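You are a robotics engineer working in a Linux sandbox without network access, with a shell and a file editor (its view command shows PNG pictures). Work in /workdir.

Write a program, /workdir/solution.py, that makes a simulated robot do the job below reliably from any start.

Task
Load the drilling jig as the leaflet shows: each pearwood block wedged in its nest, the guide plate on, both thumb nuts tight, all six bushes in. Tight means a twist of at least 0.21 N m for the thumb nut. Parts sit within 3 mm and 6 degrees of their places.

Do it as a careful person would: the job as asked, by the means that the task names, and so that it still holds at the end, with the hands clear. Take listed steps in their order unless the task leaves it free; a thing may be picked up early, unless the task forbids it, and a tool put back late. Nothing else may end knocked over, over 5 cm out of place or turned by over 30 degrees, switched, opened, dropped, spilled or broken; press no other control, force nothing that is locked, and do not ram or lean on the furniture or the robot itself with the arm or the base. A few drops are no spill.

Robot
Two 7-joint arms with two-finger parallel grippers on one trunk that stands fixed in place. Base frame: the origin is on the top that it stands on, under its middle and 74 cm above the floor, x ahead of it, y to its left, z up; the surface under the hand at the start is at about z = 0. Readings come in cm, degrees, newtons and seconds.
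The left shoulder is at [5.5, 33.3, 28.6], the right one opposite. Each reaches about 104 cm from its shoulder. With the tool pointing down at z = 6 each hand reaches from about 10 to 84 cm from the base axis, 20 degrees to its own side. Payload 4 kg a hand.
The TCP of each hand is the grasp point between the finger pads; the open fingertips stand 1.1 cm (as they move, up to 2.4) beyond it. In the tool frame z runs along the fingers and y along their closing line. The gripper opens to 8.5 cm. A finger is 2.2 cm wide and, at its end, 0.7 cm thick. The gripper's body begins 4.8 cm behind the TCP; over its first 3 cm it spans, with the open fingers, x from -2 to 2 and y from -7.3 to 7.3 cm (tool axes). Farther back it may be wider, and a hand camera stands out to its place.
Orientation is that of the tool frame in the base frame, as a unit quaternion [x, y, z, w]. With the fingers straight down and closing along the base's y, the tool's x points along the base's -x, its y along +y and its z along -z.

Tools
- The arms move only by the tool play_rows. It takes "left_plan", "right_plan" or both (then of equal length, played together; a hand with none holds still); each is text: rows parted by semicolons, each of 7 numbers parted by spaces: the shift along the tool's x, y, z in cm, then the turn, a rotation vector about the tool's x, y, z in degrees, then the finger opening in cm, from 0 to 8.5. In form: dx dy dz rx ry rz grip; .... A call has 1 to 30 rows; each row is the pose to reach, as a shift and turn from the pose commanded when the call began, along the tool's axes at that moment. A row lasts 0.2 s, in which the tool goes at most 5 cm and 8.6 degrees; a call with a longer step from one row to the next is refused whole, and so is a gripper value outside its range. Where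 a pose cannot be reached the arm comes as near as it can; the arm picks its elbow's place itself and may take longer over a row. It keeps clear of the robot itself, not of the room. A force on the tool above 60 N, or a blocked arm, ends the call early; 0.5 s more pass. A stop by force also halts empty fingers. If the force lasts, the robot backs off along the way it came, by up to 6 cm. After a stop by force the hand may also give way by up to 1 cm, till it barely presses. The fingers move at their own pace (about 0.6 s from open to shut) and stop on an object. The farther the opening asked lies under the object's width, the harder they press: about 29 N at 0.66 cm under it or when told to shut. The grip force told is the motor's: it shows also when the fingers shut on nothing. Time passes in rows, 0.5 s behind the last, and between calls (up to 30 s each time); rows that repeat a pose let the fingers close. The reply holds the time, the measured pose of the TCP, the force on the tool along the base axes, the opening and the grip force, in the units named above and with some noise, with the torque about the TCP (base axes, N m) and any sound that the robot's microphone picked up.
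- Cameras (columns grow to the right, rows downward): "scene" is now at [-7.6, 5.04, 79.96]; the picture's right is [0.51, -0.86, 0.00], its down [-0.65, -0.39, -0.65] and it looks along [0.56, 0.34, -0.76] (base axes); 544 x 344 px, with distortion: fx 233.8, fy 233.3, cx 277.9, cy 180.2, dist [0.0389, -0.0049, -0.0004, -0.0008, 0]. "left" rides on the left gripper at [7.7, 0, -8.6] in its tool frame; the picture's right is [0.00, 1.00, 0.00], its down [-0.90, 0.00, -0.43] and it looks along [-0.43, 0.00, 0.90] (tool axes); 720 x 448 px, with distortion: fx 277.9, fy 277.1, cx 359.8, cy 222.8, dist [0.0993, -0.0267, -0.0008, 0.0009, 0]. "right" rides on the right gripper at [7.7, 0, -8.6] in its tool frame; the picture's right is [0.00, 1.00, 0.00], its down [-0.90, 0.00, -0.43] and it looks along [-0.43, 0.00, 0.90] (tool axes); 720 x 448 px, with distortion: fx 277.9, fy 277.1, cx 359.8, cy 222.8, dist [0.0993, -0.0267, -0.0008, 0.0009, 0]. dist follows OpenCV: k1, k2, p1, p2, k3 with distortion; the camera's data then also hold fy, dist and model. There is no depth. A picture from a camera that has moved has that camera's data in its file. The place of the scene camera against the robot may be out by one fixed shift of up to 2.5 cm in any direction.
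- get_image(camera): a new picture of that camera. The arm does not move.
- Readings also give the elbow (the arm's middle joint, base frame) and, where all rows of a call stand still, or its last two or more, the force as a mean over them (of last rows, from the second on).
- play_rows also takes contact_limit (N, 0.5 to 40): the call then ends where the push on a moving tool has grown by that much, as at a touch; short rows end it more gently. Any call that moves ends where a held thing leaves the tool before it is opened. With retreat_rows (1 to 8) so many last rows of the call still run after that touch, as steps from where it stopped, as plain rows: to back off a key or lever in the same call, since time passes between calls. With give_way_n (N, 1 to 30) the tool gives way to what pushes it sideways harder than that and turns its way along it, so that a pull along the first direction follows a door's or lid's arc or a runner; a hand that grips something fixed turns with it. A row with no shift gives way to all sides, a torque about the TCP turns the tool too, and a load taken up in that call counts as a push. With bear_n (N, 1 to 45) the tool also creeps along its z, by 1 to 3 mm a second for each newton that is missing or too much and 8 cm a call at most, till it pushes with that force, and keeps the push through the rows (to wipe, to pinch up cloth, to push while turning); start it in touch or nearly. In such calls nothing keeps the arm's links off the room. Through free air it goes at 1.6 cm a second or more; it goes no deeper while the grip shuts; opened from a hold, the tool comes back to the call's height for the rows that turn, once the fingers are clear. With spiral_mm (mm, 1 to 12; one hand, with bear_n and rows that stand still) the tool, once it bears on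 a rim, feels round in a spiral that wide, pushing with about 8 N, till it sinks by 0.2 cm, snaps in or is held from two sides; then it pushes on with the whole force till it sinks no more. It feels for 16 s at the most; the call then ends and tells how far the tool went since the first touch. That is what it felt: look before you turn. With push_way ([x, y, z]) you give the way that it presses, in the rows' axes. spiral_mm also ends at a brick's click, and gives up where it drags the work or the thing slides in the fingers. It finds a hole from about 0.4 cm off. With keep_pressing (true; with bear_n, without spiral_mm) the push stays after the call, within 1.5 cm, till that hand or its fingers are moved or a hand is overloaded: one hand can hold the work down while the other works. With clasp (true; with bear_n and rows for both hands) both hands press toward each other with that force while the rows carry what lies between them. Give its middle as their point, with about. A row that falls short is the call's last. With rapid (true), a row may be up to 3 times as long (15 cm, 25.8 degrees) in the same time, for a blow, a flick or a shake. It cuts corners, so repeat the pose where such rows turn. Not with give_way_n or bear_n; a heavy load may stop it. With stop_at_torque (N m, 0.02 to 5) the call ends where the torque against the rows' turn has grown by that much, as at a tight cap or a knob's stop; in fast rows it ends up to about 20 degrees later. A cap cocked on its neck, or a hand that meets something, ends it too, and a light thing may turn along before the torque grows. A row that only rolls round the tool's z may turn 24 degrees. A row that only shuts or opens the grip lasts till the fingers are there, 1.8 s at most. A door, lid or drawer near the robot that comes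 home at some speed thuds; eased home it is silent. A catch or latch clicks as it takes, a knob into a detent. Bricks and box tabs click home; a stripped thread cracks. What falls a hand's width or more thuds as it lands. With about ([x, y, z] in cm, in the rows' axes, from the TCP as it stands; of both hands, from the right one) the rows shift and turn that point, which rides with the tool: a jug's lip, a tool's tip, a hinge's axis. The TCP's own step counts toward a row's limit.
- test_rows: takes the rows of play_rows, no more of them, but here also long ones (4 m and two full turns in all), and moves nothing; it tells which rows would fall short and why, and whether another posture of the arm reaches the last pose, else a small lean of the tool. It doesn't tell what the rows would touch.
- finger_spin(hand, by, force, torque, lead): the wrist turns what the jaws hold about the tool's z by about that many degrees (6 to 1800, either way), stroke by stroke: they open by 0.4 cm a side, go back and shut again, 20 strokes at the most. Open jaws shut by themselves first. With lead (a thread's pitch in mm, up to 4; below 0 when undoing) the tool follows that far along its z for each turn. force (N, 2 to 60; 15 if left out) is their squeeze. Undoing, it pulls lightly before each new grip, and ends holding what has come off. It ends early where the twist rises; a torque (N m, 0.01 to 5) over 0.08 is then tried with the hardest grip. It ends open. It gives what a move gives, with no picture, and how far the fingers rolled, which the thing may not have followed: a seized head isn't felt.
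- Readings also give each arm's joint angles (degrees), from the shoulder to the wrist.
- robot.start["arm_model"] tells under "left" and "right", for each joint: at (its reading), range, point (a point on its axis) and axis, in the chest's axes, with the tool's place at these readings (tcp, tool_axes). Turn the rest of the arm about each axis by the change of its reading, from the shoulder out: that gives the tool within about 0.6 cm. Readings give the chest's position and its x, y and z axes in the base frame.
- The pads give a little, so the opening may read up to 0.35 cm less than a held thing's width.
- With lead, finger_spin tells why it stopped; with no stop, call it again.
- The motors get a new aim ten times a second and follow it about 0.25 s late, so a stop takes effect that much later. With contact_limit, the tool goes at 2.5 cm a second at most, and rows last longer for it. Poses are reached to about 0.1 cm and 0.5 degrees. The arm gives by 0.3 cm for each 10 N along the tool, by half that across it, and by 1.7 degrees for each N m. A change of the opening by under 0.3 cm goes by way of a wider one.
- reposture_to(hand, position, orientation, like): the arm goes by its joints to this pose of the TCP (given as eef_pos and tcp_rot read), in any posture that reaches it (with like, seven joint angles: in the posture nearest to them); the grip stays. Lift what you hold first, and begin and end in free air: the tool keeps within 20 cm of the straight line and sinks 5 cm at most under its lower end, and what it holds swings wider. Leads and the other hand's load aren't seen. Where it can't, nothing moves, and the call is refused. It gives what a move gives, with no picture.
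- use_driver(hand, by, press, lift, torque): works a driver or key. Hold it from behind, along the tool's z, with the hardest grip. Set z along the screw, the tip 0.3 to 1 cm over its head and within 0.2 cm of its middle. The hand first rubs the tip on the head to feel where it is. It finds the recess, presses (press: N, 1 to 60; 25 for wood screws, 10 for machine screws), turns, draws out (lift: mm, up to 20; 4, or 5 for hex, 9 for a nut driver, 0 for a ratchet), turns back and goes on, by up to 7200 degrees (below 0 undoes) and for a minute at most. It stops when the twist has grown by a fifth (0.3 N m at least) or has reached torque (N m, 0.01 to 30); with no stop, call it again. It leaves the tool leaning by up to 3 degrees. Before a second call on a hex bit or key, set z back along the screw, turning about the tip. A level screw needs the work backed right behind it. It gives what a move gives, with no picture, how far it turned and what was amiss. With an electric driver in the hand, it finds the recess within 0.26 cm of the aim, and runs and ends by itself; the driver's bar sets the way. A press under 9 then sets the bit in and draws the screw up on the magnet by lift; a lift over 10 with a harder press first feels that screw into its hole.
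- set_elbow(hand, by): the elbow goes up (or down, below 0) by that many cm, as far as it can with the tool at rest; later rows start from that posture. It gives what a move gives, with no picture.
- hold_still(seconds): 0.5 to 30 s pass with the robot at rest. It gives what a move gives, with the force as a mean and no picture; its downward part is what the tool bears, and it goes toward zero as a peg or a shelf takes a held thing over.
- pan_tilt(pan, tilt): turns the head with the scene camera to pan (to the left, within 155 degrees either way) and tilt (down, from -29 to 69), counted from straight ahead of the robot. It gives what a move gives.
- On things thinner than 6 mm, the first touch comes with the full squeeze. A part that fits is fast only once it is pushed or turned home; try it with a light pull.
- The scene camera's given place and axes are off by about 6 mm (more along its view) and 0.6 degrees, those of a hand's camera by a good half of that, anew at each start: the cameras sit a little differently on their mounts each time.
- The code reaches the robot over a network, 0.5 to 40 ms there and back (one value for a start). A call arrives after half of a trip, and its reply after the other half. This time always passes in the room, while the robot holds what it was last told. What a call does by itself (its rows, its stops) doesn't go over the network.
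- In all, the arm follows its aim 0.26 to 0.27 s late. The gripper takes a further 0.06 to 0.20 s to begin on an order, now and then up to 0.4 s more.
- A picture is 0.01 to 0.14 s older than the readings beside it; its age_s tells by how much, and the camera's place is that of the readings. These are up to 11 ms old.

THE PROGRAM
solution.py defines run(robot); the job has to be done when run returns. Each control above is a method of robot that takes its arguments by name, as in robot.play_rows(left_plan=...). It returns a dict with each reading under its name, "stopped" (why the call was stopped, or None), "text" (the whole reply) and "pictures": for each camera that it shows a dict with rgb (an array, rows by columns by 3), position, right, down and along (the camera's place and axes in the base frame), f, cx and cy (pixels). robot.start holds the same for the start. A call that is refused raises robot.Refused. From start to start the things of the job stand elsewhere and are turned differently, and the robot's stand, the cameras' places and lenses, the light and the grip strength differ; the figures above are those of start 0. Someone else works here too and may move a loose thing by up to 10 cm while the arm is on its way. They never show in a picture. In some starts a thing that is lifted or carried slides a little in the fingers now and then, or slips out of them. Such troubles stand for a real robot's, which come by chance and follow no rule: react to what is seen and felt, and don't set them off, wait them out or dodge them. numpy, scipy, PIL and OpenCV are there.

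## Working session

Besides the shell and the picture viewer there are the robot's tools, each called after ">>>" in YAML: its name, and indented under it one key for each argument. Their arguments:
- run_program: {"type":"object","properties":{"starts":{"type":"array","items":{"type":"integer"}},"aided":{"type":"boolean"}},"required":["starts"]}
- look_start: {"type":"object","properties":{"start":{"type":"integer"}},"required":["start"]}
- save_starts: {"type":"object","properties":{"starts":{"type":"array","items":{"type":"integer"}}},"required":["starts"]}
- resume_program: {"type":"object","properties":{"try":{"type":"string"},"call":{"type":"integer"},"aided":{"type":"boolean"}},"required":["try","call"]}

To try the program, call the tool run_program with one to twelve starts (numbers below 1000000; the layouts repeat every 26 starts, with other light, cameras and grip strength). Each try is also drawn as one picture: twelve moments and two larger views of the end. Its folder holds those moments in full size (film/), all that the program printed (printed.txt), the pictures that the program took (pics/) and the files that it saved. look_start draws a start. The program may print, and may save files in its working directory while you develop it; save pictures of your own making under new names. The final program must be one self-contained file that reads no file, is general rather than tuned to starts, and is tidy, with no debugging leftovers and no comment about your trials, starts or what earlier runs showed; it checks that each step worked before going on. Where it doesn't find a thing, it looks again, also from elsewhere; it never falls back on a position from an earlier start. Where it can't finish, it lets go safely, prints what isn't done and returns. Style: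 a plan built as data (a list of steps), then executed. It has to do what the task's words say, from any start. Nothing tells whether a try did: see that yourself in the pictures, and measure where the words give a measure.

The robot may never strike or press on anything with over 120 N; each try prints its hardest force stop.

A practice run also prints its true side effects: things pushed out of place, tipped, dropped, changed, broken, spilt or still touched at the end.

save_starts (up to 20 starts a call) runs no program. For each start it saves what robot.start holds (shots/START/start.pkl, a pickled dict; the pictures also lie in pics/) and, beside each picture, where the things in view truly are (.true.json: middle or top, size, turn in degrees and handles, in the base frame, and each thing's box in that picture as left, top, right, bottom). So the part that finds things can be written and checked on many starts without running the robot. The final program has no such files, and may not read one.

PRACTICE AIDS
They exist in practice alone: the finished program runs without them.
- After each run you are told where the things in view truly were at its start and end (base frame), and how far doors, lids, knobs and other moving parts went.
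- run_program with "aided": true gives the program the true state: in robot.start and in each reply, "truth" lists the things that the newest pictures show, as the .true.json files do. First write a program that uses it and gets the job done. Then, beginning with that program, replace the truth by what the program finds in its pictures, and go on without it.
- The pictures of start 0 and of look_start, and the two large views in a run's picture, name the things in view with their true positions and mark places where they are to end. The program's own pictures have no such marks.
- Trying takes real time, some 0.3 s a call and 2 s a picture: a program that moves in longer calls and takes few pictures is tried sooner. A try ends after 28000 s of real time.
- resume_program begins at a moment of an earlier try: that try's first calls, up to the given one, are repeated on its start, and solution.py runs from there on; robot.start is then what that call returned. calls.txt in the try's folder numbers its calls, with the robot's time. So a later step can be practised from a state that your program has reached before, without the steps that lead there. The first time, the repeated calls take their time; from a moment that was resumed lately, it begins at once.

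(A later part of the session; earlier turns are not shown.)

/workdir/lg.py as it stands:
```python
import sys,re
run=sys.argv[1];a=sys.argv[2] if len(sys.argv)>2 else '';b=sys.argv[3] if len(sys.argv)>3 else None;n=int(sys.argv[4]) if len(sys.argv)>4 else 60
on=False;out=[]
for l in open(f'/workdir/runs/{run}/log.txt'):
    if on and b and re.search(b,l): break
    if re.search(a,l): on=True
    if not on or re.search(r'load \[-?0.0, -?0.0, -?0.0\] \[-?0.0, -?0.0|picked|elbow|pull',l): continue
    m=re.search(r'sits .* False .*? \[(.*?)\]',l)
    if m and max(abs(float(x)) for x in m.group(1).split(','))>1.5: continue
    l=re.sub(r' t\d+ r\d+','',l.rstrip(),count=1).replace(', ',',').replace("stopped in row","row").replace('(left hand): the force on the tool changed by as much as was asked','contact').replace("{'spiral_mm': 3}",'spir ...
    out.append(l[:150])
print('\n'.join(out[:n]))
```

>>> run_program:
  starts: [2,4,5,8,11,15,16,21]
  aided: true

```text
start 2: the program ran to its end; ended at 868 s after 662 calls; force stops 0; side effects: none; picture: runs/017_start2/film.png
truly, at the start (base frame, cm): pearwood block middle [9.5, 68.5, 2.3], turned -29.0 degrees; locking wedge middle [21.3, 69.2, 2.0], turned -142.0 degrees; pearwood block middle [9.2, 78.3, 1.3], turned -19.0 degrees; locking wedge middle [30.9, 66.6, 2.0], turned 148.0 degrees; pearwood block middle [28.8, 99.0, 1.3], turned 42.0 degrees; locking wedge middle [17.5, 67.8, 2.0], turned -108.0 degrees; pearwood block middle [38.2, 66.9, 2.3], turned -69.0 degrees; locking wedge middle [32.9, 78.2, 2.0], turned -158.0 degrees; guide plate middle [22.1, 46.0, 1.7], turned -90.0 degrees; small drill bush middle [13.2, 57.6, 1.1], turned 76.0 degrees; small drill bush middle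 [21.0, 27.2, 1.1], turned 167.0 degrees; small drill bush middle [11.4, 44.4, 1.1], turned -93.0 degrees; small drill bush middle [41.7, 27.8, 1.1], turned -1.0 degrees; large drill bush middle [40.1, 58.7, 1.1], turned -75.0 degrees; large drill bush middle [29.7, 30.1, 1.9], turned -52.0 degrees; thumb nut middle [36.7, 23.5, 3.0], turned -90.0 degrees
truly, at the end (base frame, cm): pearwood block middle [33.0, 37.5, 3.5], turned -33.0 degrees; locking wedge middle [30.1, 42.9, 5.1], turned -90.0 degrees; pearwood block middle [33.0, 42.8, 4.4], turned -90.0 degrees; locking wedge middle [30.0, 49.2, 5.1], turned -90.0 degrees; pearwood block middle [33.1, 49.2, 4.4], turned 0.0 degrees; locking wedge middle [30.3, 37.5, 3.2], turned 90.0 degrees; pearwood block middle [33.1, 54.5, 3.5], turned 167.0 degrees; locking wedge middle [30.3, 54.6, 3.2], turned 90.0 degrees; guide plate middle [31.1, 46.4, 7.1], turned -89.0 degrees; small drill bush middle [21.0, 27.2, 1.1], turned 167.0 degrees; small drill bush middle [41.7, 27.8, 1.1], turned -1.0 degrees; large drill bush middle [40.1, 58.7, 1.1], turned -75.0 degrees; large drill bush middle [29.7, 30.1, 1.9], turned -52.0 degrees; thumb nut middle [36.7, 23.5, 3.0], turned -90.0 degrees; thumb nut middle [36.7, 18.5, 3.0], turned -90.0 degrees; leaflet middle [54.9, 52.0, 13.3], turned -94.0 degrees
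block 4: the block is not between the fingers as it should be
guide plate: the plate is not between the fingers as it should be
guide plate: the plate is not between the fingers as it should be
guide plate: there is no room for the fingers round the plate
guide plate: there is no room for the fingers round the plate
FAILED guide plate would not go
Stopped, since guide plate would not go. Not done: guide plate, thumb nut 1, thumb nut 2, small bush 1, small bush 2, small bush 3, small bush 4, large bush 1, large bush 2, last check
calls 662 pics 139 clock 868 real 1022

start 4: the program ran to its end; ended at 1071 s after 820 calls; force stops 0; side effects: none; picture: runs/017_start4/film.png
truly, at the start (base frame, cm): pearwood block middle [9.9, 64.4, 2.3], turned -20.0 degrees; locking wedge middle [50.6, 69.9, 2.0], turned 88.0 degrees; pearwood block middle [39.1, 87.6, 1.3], turned -89.0 degrees; locking wedge middle [39.4, 61.4, 2.0], turned 168.0 degrees; pearwood block middle [28.8, 97.9, 1.3], turned -62.0 degrees; locking wedge middle [18.6, 91.9, 1.2], turned -41.0 degrees; pearwood block middle [31.2, 66.8, 2.3], turned -34.0 degrees; locking wedge middle [20.5, 74.5, 2.0], turned 42.0 degrees; guide plate middle [22.1, 46.0, 1.7], turned -90.0 degrees; small drill bush middle [50.1, 19.6, 1.1], turned 51.0 degrees; small drill bush middle [40.2, 29.6, 1.1], turned 104.0 degrees; small drill bush middle [43.3, 37.4, 1.1], turned -48.0 degrees; small drill bush middle [15.0, 30.1, 1.1], turned -79.0 degrees; large drill bush middle [42.4, 23.6, 1.1], turned -118.0 degrees; large drill bush middle [7.4, 41.1, 1.1], turned -66.0 degrees; thumb nut middle [28.5, 23.2, 2.6], turned -88.0 degrees
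truly, at the end (base frame, cm): pearwood block middle [33.0, 54.5, 3.5], turned 124.0 degrees; locking wedge middle [30.3, 49.3, 5.1], turned 90.0 degrees; pearwood block middle [33.1, 49.2, 4.4], turned 180.0 degrees; locking wedge middle [30.3, 42.9, 5.1], turned -90.0 degrees; pearwood block middle [33.0, 42.8, 4.4], turned -90.0 degrees; locking wedge middle [30.3, 37.4, 3.2], turned -90.0 degrees; pearwood block middle [33.0, 37.5, 3.5], turned 180.0 degrees; locking wedge middle [30.3, 54.4, 3.2], turned -90.0 degrees; guide plate middle [26.5, 46.6, 1.0], turned -90.0 degrees; small drill bush middle [50.1, 19.6, 1.1], turned 51.0 degrees; small drill bush middle [15.0, 30.1, 1.1], turned -79.0 degrees; large drill bush middle [42.4, 23.6, 1.1], turned -118.0 degrees; large drill bush middle [7.4, 41.1, 1.1], turned -66.0 degrees; thumb nut middle [28.5, 23.2, 2.6], turned -88.0 degrees; thumb nut middle [36.7, 18.5, 3.0], turned -90.0 degrees; holly pipe stem middle [30.9, -41.5, 0.5], turned 9.0 degrees
block 4: the block is not between the fingers as it should be
block 4: the block is not between the fingers as it should be
guide plate: the plate is not between the fingers as it should be
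guide plate: there is no room for the fingers round the plate
guide plate: there is no room for the fingers round the plate
guide plate: there is no room for the fingers round the plate
FAILED guide plate would not go
Stopped, since guide plate would not go. Not done: guide plate, thumb nut 1, thumb nut 2, small bush 1, small bush 2, small bush 3, small bush 4, large bush 1, large bush 2, last check
calls 820 pics 181 clock 1071 real 1251

start 5: the program ran to its end; ended at 875 s after 642 calls; force stops 0; side effects: none; picture: runs/017_start5/film.png
truly, at the start (base frame, cm): pearwood block middle [12.6, 72.9, 2.3], turned -18.0 degrees; locking wedge middle [33.2, 66.9, 1.2], turned 41.0 degrees; pearwood block middle [15.0, 87.5, 1.3], turned 81.0 degrees; locking wedge middle [42.1, 78.8, 2.0], turned -6.0 degrees; pearwood block middle [16.1, 62.8, 1.3], turned 6.0 degrees; locking wedge middle [31.7, 74.9, 2.0], turned -163.0 degrees; pearwood block middle [37.6, 68.4, 2.3], turned -78.0 degrees; locking wedge middle [25.2, 91.0, 2.0], turned -121.0 degrees; guide plate middle [22.1, 46.0, 1.7], turned -90.0 degrees; small drill bush middle [7.2, 15.1, 1.1], turned -122.0 degrees; small drill bush middle [42.5, 19.9, 1.1], turned -82.0 degrees; small drill bush middle [40.2, 39.1, 1.1], turned -103.0 degrees; small drill bush middle [15.4, 21.0, 1.1], turned 0.0 degrees; large drill bush middle [12.3, 47.6, 1.1], turned 66.0 degrees; large drill bush middle [44.7, 27.8, 1.1], turned 6.0 degrees; thumb nut middle [27.3, 20.2, 2.6], turned -103.0 degrees
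truly, at the end (base frame, cm): pearwood block middle [33.0, 37.5, 3.5], turned -54.0 degrees; locking wedge middle [30.3, 37.4, 3.2], turned -90.0 degrees; pearwood block middle [33.1, 49.2, 4.4], turned 0.0 degrees; locking wedge middle [30.1, 42.9, 5.1], turned 90.0 degrees; pearwood block middle [33.0, 42.8, 4.4], turned -90.0 degrees; locking wedge middle [30.0, 49.2, 5.1], turned -90.0 degrees; pearwood block middle [33.0, 54.5, 3.5], turned 175.0 degrees; locking wedge middle [30.3, 54.5, 3.2], turned 89.0 degrees; guide plate middle [31.1, 46.5, 7.1], turned -89.0 degrees; small drill bush middle [7.2, 15.1, 1.1], turned -122.0 degrees; small drill bush middle [42.5, 19.9, 1.1], turned -82.0 degrees; small drill bush middle [40.2, 39.1, 1.1], turned -103.0 degrees; small drill bush middle [15.4, 21.0, 1.1], turned 0.0 degrees; large drill bush middle [44.7, 27.8, 1.1], turned 6.0 degrees; thumb nut middle [27.3, 20.2, 2.6], turned -103.0 degrees; thumb nut middle [31.7, 18.4, 2.2], turned -105.0 degrees
guide plate: the plate is not between the fingers as it should be
guide plate: there is no room for the fingers round the plate
guide plate: there is no room for the fingers round the plate
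guide plate: there is no room for the fingers round the plate
FAILED guide plate would not go
Stopped, since guide plate would not go. Not done: guide plate, thumb nut 1, thumb nut 2, small bush 1, small bush 2, small bush 3, small bush 4, large bush 1, large bush 2, last check
calls 642 pics 137 clock 875 real 1042

start 8: the program ran to its end; ended at 735 s after 525 calls; force stops 0; side effects: none; picture: runs/017_start8/film.png
truly, at the start (base frame, cm): pearwood block middle [11.4, 63.7, 2.3], turned -21.0 degrees; locking wedge middle [40.0, 86.8, 2.0], turned 1.0 degrees; pearwood block middle [7.1, 70.6, 1.3], turned 50.0 degrees; locking wedge middle [29.0, 68.5, 2.0], turned 77.0 degrees; pearwood block middle [36.5, 95.5, 1.3], turned -89.0 degrees; locking wedge middle [20.8, 74.6, 2.0], turned -108.0 degrees; pearwood block middle [24.2, 68.1, 2.3], turned -60.0 degrees; locking wedge middle [44.8, 57.9, 2.0], turned -82.0 degrees; guide plate middle [22.1, 46.0, 1.7], turned -90.0 degrees; small drill bush middle [23.0, 27.0, 1.1], turned 148.0 degrees; small drill bush middle [31.9, 32.4, 1.9], turned -164.0 degrees; small drill bush middle [18.3, 21.5, 1.1], turned -30.0 degrees; small drill bush middle [44.0, 50.2, 1.1], turned 106.0 degrees; large drill bush middle [43.2, 35.1, 1.1], turned 56.0 degrees; large drill bush middle [44.4, 28.5, 1.1], turned 132.0 degrees; thumb nut middle [31.4, 23.6, 2.1], turned -104.0 degrees
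truly, at the end (base frame, cm): pearwood block middle [33.1, 54.5, 3.5], turned 43.0 degrees; locking wedge middle [30.3, 54.4, 3.2], turned -90.0 degrees; pearwood block middle [33.0, 42.8, 4.4], turned 0.0 degrees; locking wedge middle [29.0, 68.5, 2.0], turned 77.0 degrees; pearwood block middle [33.0, 49.1, 4.4], turned -180.0 degrees; locking wedge middle [24.0, 61.1, 0.5], turned -117.0 degrees; pearwood block middle [33.0, 37.5, 3.5], turned 47.0 degrees; locking wedge middle [44.8, 57.9, 2.0], turned -82.0 degrees; guide plate middle [22.1, 46.0, 1.7], turned -90.0 degrees; small drill bush middle [23.0, 27.0, 1.1], turned 148.0 degrees; small drill bush middle [46.1, 20.0, 1.1], turned 178.0 degrees; small drill bush middle [18.3, 21.5, 1.1], turned -30.0 degrees; small drill bush middle [44.0, 50.2, 1.1], turned 106.0 degrees; large drill bush middle [43.2, 35.1, 1.1], turned 56.0 degrees; large drill bush middle [44.4, 28.5, 1.1], turned 132.0 degrees; thumb nut middle [31.4, 23.6, 2.1], turned -104.0 degrees
block 3: the block is not between the fingers as it should be
wedge 2: the wedge is not between the fingers as it should be
wedge 2: there is no room for the fingers round the wedge
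wedge 2: there is no room for the fingers round the wedge
wedge 2: there is no room for the fingers round the wedge
FAILED wedge 2 would not go
wedge 3: there is no room for the fingers round the wedge
wedge 3: there is no room for the fingers round the wedge
wedge 3: there is no room for the fingers round the wedge
wedge 3: there is no room for the fingers round the wedge
FAILED wedge 3 would not go
Stopped, since wedge 3 would not go. Not done: wedge 3, wedge 4, checking the nests, guide plate, thumb nut 1, thumb nut 2, small bush 1, small bush 2, small bush 3, small bush 4, large bush 1, large bush 2, last check
calls 525 pics 119 clock 735 real 924

start 11: the program ran to its end; ended at 4463 s after 3538 calls; force stops 0; side effects: none; picture: runs/017_start11/film.png
truly, at the start (base frame, cm): pearwood block middle [22.0, 78.3, 2.3], turned 12.0 degrees; locking wedge middle [9.1, 90.6, 2.0], turned 159.0 degrees; pearwood block middle [36.5, 84.2, 1.3], turned -65.0 degrees; locking wedge middle [25.9, 57.6, 1.3], turned 90.0 degrees; pearwood block middle [43.1, 61.2, 1.3], turned 153.0 degrees; locking wedge middle [18.6, 91.1, 2.0], turned 42.0 degrees; pearwood block middle [43.1, 76.5, 2.3], turned -27.0 degrees; locking wedge middle [43.2, 93.5, 2.0], turned -59.0 degrees; guide plate middle [22.1, 56.0, 1.7], turned -90.0 degrees; small drill bush middle [26.5, 41.2, 1.1], turned -93.0 degrees; small drill bush middle [44.6, 43.5, 1.1], turned 67.0 degrees; small drill bush middle [42.8, 67.3, 1.1], turned 36.0 degrees; small drill bush middle [38.3, 53.8, 1.1], turned -78.0 degrees; large drill bush middle [36.8, 41.3, 1.9], turned -170.0 degrees; large drill bush middle [13.1, 22.3, 1.1], turned 14.0 degrees; thumb nut middle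 [36.8, 33.5, 3.0], turned -107.0 degrees
truly, at the end (base frame, cm): pearwood block middle [33.0, 47.5, 3.5], turned 101.0 degrees; locking wedge middle [30.3, 47.4, 3.2], turned 90.0 degrees; pearwood block middle [33.1, 59.2, 4.4], turned -90.0 degrees; locking wedge middle [30.3, 64.5, 3.2], turned 91.0 degrees; pearwood block middle [33.0, 52.8, 4.4], turned 90.0 degrees; locking wedge middle [30.3, 59.2, 5.1], turned 90.0 degrees; pearwood block middle [33.1, 64.5, 3.5], turned 167.0 degrees; locking wedge middle [30.3, 52.9, 5.1], turned -91.0 degrees; guide plate middle [33.8, 56.0, 6.5], turned -90.0 degrees; small drill bush middle [33.8, 57.9, 7.0], turned -106.0 degrees; small drill bush middle [33.8, 54.0, 7.0], turned -129.0 degrees; small drill bush middle [33.8, 60.4, 7.0], turned 35.0 degrees; small drill bush middle [44.0, 48.6, 0.8], turned 22.0 degrees; large drill bush middle [40.0, 64.7, 1.3], turned 9.0 degrees; large drill bush middle [33.7, 64.5, 7.0], turned 118.0 degrees; thumb nut middle [33.8, 42.0, 7.7], turned 147.0 degrees
guide plate: the plate is not between the fingers as it should be
guide plate: the plate is not between the fingers as it should be
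thumb nut 2: the nut is not between the fingers as it should be
small bush 1: the small bush is not between the fingers as it should be
small bush 2: there is no room for the fingers round the small bush
small bush 2: the small bush has moved
small bush 3: the small bush is not between the fingers as it should be
small bush 3: the small bush is not between the fingers as it should be
small bush 4: the small bush is not between the fingers as it should be
small bush 4: the small bush is not between the fingers as it should be
small bush 4: the small bush is not between the fingers as it should be
FAILED small bush 4 would not go
large bush 1: it stands 1.2 cm too high
large bush 2: the large bush is not between the fingers as it should be
large bush 2: there is no room for the fingers round the large bush
large bush 2: there is no room for the fingers round the large bush
large bush 2: there is no room for the fingers round the large bush
FAILED large bush 2 would not go
Stopped, since large bush 2 would not go. Not done: large bush 2, last check
calls 3538 pics 678 clock 4463 real 3942

start 15: the program ran to its end; ended at 528 s after 454 calls; force stops 0; side effects: none; picture: runs/017_start15/film.png
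truly, at the start (base frame, cm): pearwood block middle [35.6, 84.1, 2.3], turned 29.0 degrees; locking wedge middle [5.6, 63.7, 2.0], turned 101.0 degrees; pearwood block middle [41.8, 58.8, 1.3], turned 101.0 degrees; locking wedge middle [11.2, 83.4, 2.0], turned -116.0 degrees; pearwood block middle [14.0, 98.6, 1.3], turned 78.0 degrees; locking wedge middle [32.3, 63.2, 2.8], turned -31.0 degrees; pearwood block middle [22.3, 74.0, 2.3], turned -39.0 degrees; locking wedge middle [30.1, 67.1, 2.8], turned 121.0 degrees; guide plate middle [22.1, 51.0, 1.7], turned -90.0 degrees; small drill bush middle [14.4, 17.8, 1.1], turned -123.0 degrees; small drill bush middle [26.4, 47.0, 1.1], turned 45.0 degrees; small drill bush middle [24.9, 18.5, 0.8], turned -1.0 degrees; small drill bush middle [40.2, 45.3, 1.1], turned 70.0 degrees; large drill bush middle [31.1, 38.5, 1.9], turned 153.0 degrees; large drill bush middle [42.9, 39.6, 1.1], turned -76.0 degrees; thumb nut middle [36.7, 28.5, 3.0], turned -90.0 degrees
truly, at the end (base frame, cm): locking wedge middle [5.6, 63.7, 2.0], turned 101.0 degrees; pearwood block middle [41.8, 58.8, 1.3], turned 101.0 degrees; locking wedge middle [11.2, 83.4, 2.0], turned -116.0 degrees; pearwood block middle [14.0, 98.6, 1.3], turned 78.0 degrees; pearwood block middle [22.3, 74.0, 2.3], turned -39.0 degrees; locking wedge middle [30.1, 67.1, 2.8], turned 121.0 degrees; guide plate middle [22.1, 51.0, 1.7], turned -90.0 degrees; small drill bush middle [14.4, 17.8, 1.1], turned -123.0 degrees; small drill bush middle [26.4, 47.0, 1.1], turned 45.0 degrees; small drill bush middle [24.9, 18.5, 0.8], turned -1.0 degrees; small drill bush middle [40.2, 45.3, 1.1], turned 70.0 degrees; large drill bush middle [48.0, 32.3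, 1.1], turned 153.0 degrees; large drill bush middle [42.9, 39.6, 1.1], turned -76.0 degrees; thumb nut middle [36.7, 28.5, 3.0], turned -90.0 degrees; thumb nut middle [28.6, 24.8, 2.6], turned -73.0 degrees; holly pipe bowl middle [33.5, 14.5, 1.8], turned -10.0 degrees
block 1: a small bush is nowhere to be seen
block 1: a place cannot be seen from two sides
block 1: a place cannot be seen from two sides
block 1: a place cannot be seen from two sides
FAILED block 1 would not go
block 2: a place cannot be seen from two sides
block 2: a place cannot be seen from two sides
block 2: a place cannot be seen from two sides
block 2: a place cannot be seen from two sides
FAILED block 2 would not go
Stopped, since block 2 would not go. Not done: block 2, block 3, block 4, wedge 1, wedge 2, wedge 3, wedge 4, checking the nests, guide plate, thumb nut 1, thumb nut 2, small bush 1, small bush 2, small bush 3, small bush 4, large bush 1, large bush 2, last check
calls 454 pics 101 clock 528 real 782

start 16: the program ran to its end; ended at 2206 s after 1446 calls; force stops 0; side effects: none; picture: runs/017_start16/film.png
truly, at the start (base frame, cm): pearwood block middle [10.5, 82.8, 2.3], turned 26.0 degrees; locking wedge middle [20.6, 78.6, 2.0], turned 123.0 degrees; pearwood block middle [41.5, 67.1, 1.3], turned -32.0 degrees; locking wedge middle [12.4, 70.2, 2.0], turned 47.0 degrees; pearwood block middle [9.7, 50.1, 1.3], turned 47.0 degrees; pearwood block middle [33.0, 81.5, 2.3], turned -27.0 degrees; locking wedge middle [18.6, 83.1, 2.0], turned -68.0 degrees; guide plate middle [22.1, 56.0, 1.7], turned -90.0 degrees; small drill bush middle [51.4, 22.0, 1.1], turned 24.0 degrees; small drill bush middle [15.6, 26.3, 1.1], turned 99.0 degrees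; small drill bush middle [27.9, 43.8, 1.9], turned 131.0 degrees; small drill bush middle [41.1, 53.1, 1.1], turned 47.0 degrees; large drill bush middle [46.2, 35.7, 1.1], turned -43.0 degrees; large drill bush middle [12.9, 40.1, 1.1], turned 63.0 degrees; thumb nut middle [28.7, 30.2, 2.6], turned -94.0 degrees; thumb nut middle [36.7, 27.0, 2.8], turned -91.0 degrees
truly, at the end (base frame, cm): locking wedge middle [30.3, 47.5, 3.2], turned 90.0 degrees; pearwood block middle [33.1, 59.2, 4.4], turned -90.0 degrees; pearwood block middle [33.1, 52.8, 4.4], turned 0.0 degrees; locking wedge middle [30.3, 52.7, 5.1], turned -90.0 degrees; pearwood block middle [33.0, 47.5, 3.5], turned 0.0 degrees; locking wedge middle [30.3, 59.3, 5.1], turned -90.0 degrees; guide plate middle [33.7, 56.0, 6.5], turned -90.0 degrees; small drill bush middle [33.7, 54.1, 7.0], turned 71.0 degrees; small drill bush middle [33.8, 58.0, 7.0], turned -137.0 degrees; small drill bush middle [33.7, 51.6, 7.0], turned 108.0 degrees; large drill bush middle [33.7, 47.5, 7.0], turned -131.0 degrees; thumb nut middle [33.8, 42.0, 7.7], turned -108.0 degrees; leaflet middle [61.0, 52.1, 13.3], turned -86.0 degrees; holly pipe stem middle [30.9, -31.5, 0.5], turned 9.0 degrees; redheart pipe stem middle [31.6, -38.0, 0.5], turned -5.0 degrees; wax cake middle [22.8, -31.0, 1.5], turned -4.0 degrees
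block 2: the block is not between the fingers as it should be
block 4: the block is not between the fingers as it should be
guide plate: the plate is not between the fingers as it should be
small bush 3: the small bush is not between the fingers as it should be
small bush 3: the small bush is not between the fingers as it should be
large bush 1: the large bush is not between the fingers as it should be
The jig is loaded.
calls 1446 pics 262 clock 2206 real 2105

start 21: the program ran to its end; ended at 832 s after 615 calls; force stops 0; side effects: none; picture: runs/017_start21/film.png
truly, at the start (base frame, cm): pearwood block middle [11.7, 71.0, 2.3], turned 15.0 degrees; locking wedge middle [16.8, 83.9, 1.2], turned -84.0 degrees; pearwood block middle [45.4, 53.2, 1.3], turned 104.0 degrees; locking wedge middle [19.3, 67.9, 2.0], turned 87.0 degrees; pearwood block middle [13.3, 56.1, 1.3], turned 112.0 degrees; locking wedge middle [39.7, 65.7, 2.0], turned -59.0 degrees; pearwood block middle [33.1, 69.2, 2.3], turned -74.0 degrees; locking wedge middle [41.4, 71.7, 2.0], turned 174.0 degrees; guide plate middle [22.1, 46.0, 1.7], turned -90.0 degrees; small drill bush middle [32.9, 33.8, 1.9], turned 148.0 degrees; small drill bush middle [45.2, 21.9, 1.1], turned -51.0 degrees; small drill bush middle [41.9, 28.8, 1.1], turned 67.0 degrees; small drill bush middle [14.8, 46.8, 1.1], turned 160.0 degrees; large drill bush middle [15.9, 29.9, 1.1], turned 113.0 degrees; large drill bush middle [4.6, 19.3, 1.1], turned 176.0 degrees; thumb nut middle [28.7, 22.7, 2.6], turned -90.0 degrees
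truly, at the end (base frame, cm): pearwood block middle [33.1, 54.5, 3.5], turned -169.0 degrees; locking wedge middle [30.3, 37.5, 3.2], turned -90.0 degrees; pearwood block middle [33.0, 49.2, 4.4], turned 90.0 degrees; locking wedge middle [30.3, 49.2, 5.1], turned 90.0 degrees; pearwood block middle [33.0, 42.8, 4.4], turned 0.0 degrees; locking wedge middle [30.3, 54.5, 3.2], turned -90.0 degrees; pearwood block middle [33.0, 37.5, 3.5], turned 178.0 degrees; locking wedge middle [30.3, 42.8, 5.1], turned -90.0 degrees; guide plate middle [26.6, 46.7, 1.0], turned -90.0 degrees; small drill bush middle [44.7, 36.7, 1.1], turned 93.0 degrees; small drill bush middle [45.2, 21.9, 1.1], turned -51.0 degrees; small drill bush middle [41.9, 28.8, 1.1], turned 67.0 degrees; small drill bush middle [14.8, 46.8, 1.1], turned 160.0 degrees; large drill bush middle [15.9, 29.9, 1.1], turned 113.0 degrees; large drill bush middle [4.6, 19.3, 1.1], turned 176.0 degrees; thumb nut middle [28.7, 22.7, 2.6], turned -90.0 degrees
guide plate: the plate is not between the fingers as it should be
guide plate: there is no room for the fingers round the plate
guide plate: there is no room for the fingers round the plate
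guide plate: there is no room for the fingers round the plate
FAILED guide plate would not go
Stopped, since guide plate would not go. Not done: guide plate, thumb nut 1, thumb nut 2, small bush 1, small bush 2, small bush 3, small bush 4, large bush 1, large bush 2, last check
calls 615 pics 119 clock 832 real 1022
```

```bash
cd /workdir; python3 lg.py 017_start15 'mount' 'ZZ' 64 | cut -c1-150 | awk '!/unreach/ || n++<5'
```

```text
c76 p31 mount [-0.15,-0.21,0.84] [0.13,-0.1,-0.16] jig [33.79,51.08,-0.0] -0.06
c76 p31   jig [33.8,51.1,-0.0] t0 0.68
c76 p31   leaflet [52.7,60.0,0.0] t0 0.4
c76 p31   leaflet [19.5,10.0,-0.0] t0 0.25
c76 p31   slot board [26.6,88.9,-0.0] t0 0.53
c76 p31   stand [22.1,51.1,1.7] t0 0.0
c76 p31   plate [22.1,51.1,1.7] t0 0.62
c76 p31   block [14.0,98.7,1.3] t0 0.72
c76 p31   block [41.9,58.8,1.3] t0 0.62
c76 p31   block [35.6,84.2,2.3] t90 0.58
c76 p31   block [22.3,74.1,2.3] t90 0.51
c76 p31   wedge [11.2,83.5,2.0] t0 0.59
c76 p31   wedge [5.6,63.8,2.0] t0 0.56
c76 p31   wedge [30.1,67.2,2.8] t0 0.5
c76 p31   wedge [32.4,63.3,2.8] t0 0.45
c76 p31   nut [39.9,-14.5,0.7] t90 0.18
c76 p31   nut [29.6,93.5,1.2] t99 0.17
c76 p31   large bush [42.9,39.7,1.2] t1 0.53
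c76 p31   large bush [31.2,38.6,1.9] t0 0.3
c76 p31   small bush [14.4,17.8,1.1] t0 0.52
c76 p31   small bush [40.3,45.4,1.1] t0 0.47
c76 p31   small bush [26.4,47.1,1.1] t0 0.46
c76 p31   small bush [28.8,61.3,0.8] t90 0.14
c77 p31 == block 1
c77 p31 aside wedge [32.4,63.3,2.8]
c86 p33 inspect wedge 2 [32.37,63.27,2.91] 0.55 err [0.07,0.07,0.11] tilt 0/0
c88 p33 grip wedge lean 0>0 w 2.4 3.6 held [0.3,-0.0,2.32] to [34.0,74.5,2.0]
c105 p35 let go [0.15,0.18,0.1]
c109 p35 == block 1
c109 p35 aside large bush [31.2,38.6,1.9]
c120 p37 inspect large bush 2 [31.11,38.64,1.9] 0.4 err [0.01,0.14,0.0] tilt 0/0
c122 p37 grip large bush lean 50>50 w 3.0 3.7 held [-1.2,-0.0,2.53] to [48.0,32.5,1.1]
c140 p39 let go [-0.01,-0.11,0.02]
c145 p39 == block 1
c145 p39 aside small bush [28.8,61.3,0.8]
c169 p44 inspect small bush 0 [28.81,61.29,0.8] 0.14 err [2.41,14.29,-0.3] tilt 90/0
c169 p44 search small bush [28.81035521 61.28807098  0.79890153]
c206 p54 inspect small bush 0 [28.55,61.52,0.79] 0.19 err [2.15,14.52,-0.31] tilt 90/0
c222 p59 inspect small bush 0 [29.39,50.32,7.09] 0.15 err [2.99,3.32,5.99] tilt 90/0
c237 p64 inspect small bush 0 [22.09,59.58,3.0] 0.13 err [-4.31,12.58,1.9] tilt 90/0
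c252 p69 inspect small bush 0 [23.78,55.73,3.26] 0.12 err [-2.62,8.73,2.16] tilt 98/0
c326 p96 inspect small bush 0 [33.87,65.1,5.94] 0.23 err [7.47,18.1,4.84] tilt 178/0
c348 p101 inspect small bush 0 [33.68,36.76,6.33] 0.17 err [-6.52,-8.54,5.23] tilt 92/0
c348 p101   ! search a small bush is nowhere to be seen
c348 p101   ! set_aside a small bush is nowhere to be seen
c348 p101   ! install a small bush is nowhere to be seen
c349 p101 == block 1
c350 p101   unreachable [22.3,74.1,20.5] [68.0,44.0,21.0,0.0,0.0,-63.0] left hand would fall short: row 12,13,14,15,16,17 (row 12: joint 1 at its end 
c351 p101   unreachable [22.3,74.1,20.5] [68.0,44.0,21.0,0.0,0.0,-83.0] left hand would fall short: row 12,13,14,15,16,17,18 (row 12: joint 1 at its e
c352 p101   unreachable [22.3,74.1,20.5] [68.0,44.0,21.0,0.0,0.0,-43.0] left hand would fall short: row 12,13,14,15,16,17,18 (row 12: joint 1 at its e
c353 p101   unreachable [22.3,74.1,20.5] [68.0,44.0,21.0,0.0,0.0,-103.0] left hand would fall short: row 13,14,15,16,17,18,19 (row 13: joint 1 at its 
c354 p101   unreachable [22.3,74.1,20.5] [68.0,44.0,21.0,0.0,0.0,-23.0] left hand would fall short: row 12,13,14,15,16,17,18 (row 12: joint 1 at its e
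c363 p101   ! inspect a place cannot be seen from two sides
c363 p101   ! install a place cannot be seen from two sides
c364 p101 == block 1
```

```bash
cd /workdir; for s in 2 4 5 8 11 16 21; do echo "-- $s"; grep -E "INJECT|found|nowhere|FAILED" runs/017_start$s/log.txt | cut -d' ' -f1,2,5- | sed 's/, /,/g' | cut -c1-80 | tr '\n' ';' | sed 's/INJECT/\nINJ/g'; echo; done; python3 - <<'E'
import cv2,numpy as np,glob
ims=[]
for s in (2,4,8,11):
    f=sorted(glob.glob(f'/workdir/runs/017_start{s}/pics/*_left.png'),key=lambda f:int(f.split('/')[-1].split('_')[0]))
    ims+=[cv2.imread(f[-1]),cv2.imread(f[-2])]
cv2.imwrite('/workdir/v/a.png',np.vstack([np.hstack(ims[i:i+2]) for i in range(0,8,2)]))
E
```

```text
-- 2
c220 p52 
INJ drop block [23.8,60.5,9.5] lean 0;c251 p62 found [22.24,61.59,4.49];c521 p108 
INJ drop plate [24.0,46.5,10.1] lean 20;c554 p117 found [22.68,45.93,1.73];c584 p122 
INJ drop plate [33.7,46.0,10.2] lean 10;c620 p131 found [46.8,46.3,0.64];c661 p139 FAILED guide plate would not go;
-- 4
c221 p52 
INJ drop block [35.8,48.9,11.9] lean 1;c244 p59 found [40.87,44.85,1.41];c269 p62 
INJ drop block [40.4,48.4,12.4] lean 41;c396 p111 found [43.62,53.03,2.25];c725 p160 
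INJ drop plate [29.8,46.6,10.2] lean 10;c759 p169 found [26.61,46.56,0.97];c819 p181 FAILED guide plate would not go;
-- 5
c497 p94 
INJ drop plate [33.8,46.1,10.3] lean 10;c576 p125 found [52.62,34.89,0.44];c641 p137 FAILED guide plate would not go;
-- 8
c237 p57 found [7.58,70.35,1.3];c382 p78 
INJ drop wedge [29.4,59.0,9.2] lean 0;c405 p85 found [23.9,61.17,0.5];c466 p103 FAILED wedge 2 would not go;c524 p119 FAILED wedge 3 would not go;
-- 11
c187 p53 found [38.59,90.81,1.44];c532 p106 
INJ drop plate [25.9,56.3,10.3] lean 0;c560 p115 found [23.25,56.05,1.79];c585 p120 
INJ drop plate [26.5,56.6,10.3] lean 1;c613 p129 found [24.42,56.12,1.61];c782 p159 found [36.76,32.46,2.95];c846 p168 
INJ drop small bush [36.2,57.2,9.8] lean 2;c880 p178 found [46.19,62.01,0.79];c1198 p232 
INJ drop small bush [33.8,53.9,9.7] lean 0;c1223 p239 found [43.01,52.97,1.1];c1387 p267 
INJ drop small bush [11.7,72.7,6.6] lean 39;c1485 p304 found [17.53,39.67,0.8];c1937 p379 
INJ drop small bush [43.9,50.5,6.2] lean 0;c1968 p389 found [44.01,50.39,0.8];c2039 p402 
INJ drop small bush [44.0,58.5,6.3] lean 0;c2070 p412 found [43.84,55.63,0.8];c2739 p530 FAILED small bush 4 would not go;c2773 p540 found [44.09,48.52,0.79];c3488 p666 found [40.05,64.53,1.48];c3537 p678 FAILED large bush 2 would not go;
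-- 16
c244 p58 
INJ drop block [34.2,50.1,12.0] lean 0;c267 p65 found [40.0,50.27,1.81];c562 p110 
INJ drop plate [23.8,56.4,10.2] lean 2;c592 p119 found [21.38,55.99,1.74];c997 p184 found [49.51,51.65,0.79];c1027 p187 
INJ drop small bush [44.0,58.1,6.2] lean 0;c1058 p197 found [44.83,57.11,0.79];c1283 p230 
INJ drop large bush [40.7,49.8,10.9] lean 29;c1307 p237 found [50.24,50.04,1.76];
-- 21
c519 p98 
INJ drop plate [29.6,46.5,10.2] lean 20;c554 p107 found [26.48,46.62,1.08];c614 p119 FAILED guide plate would not go;
```

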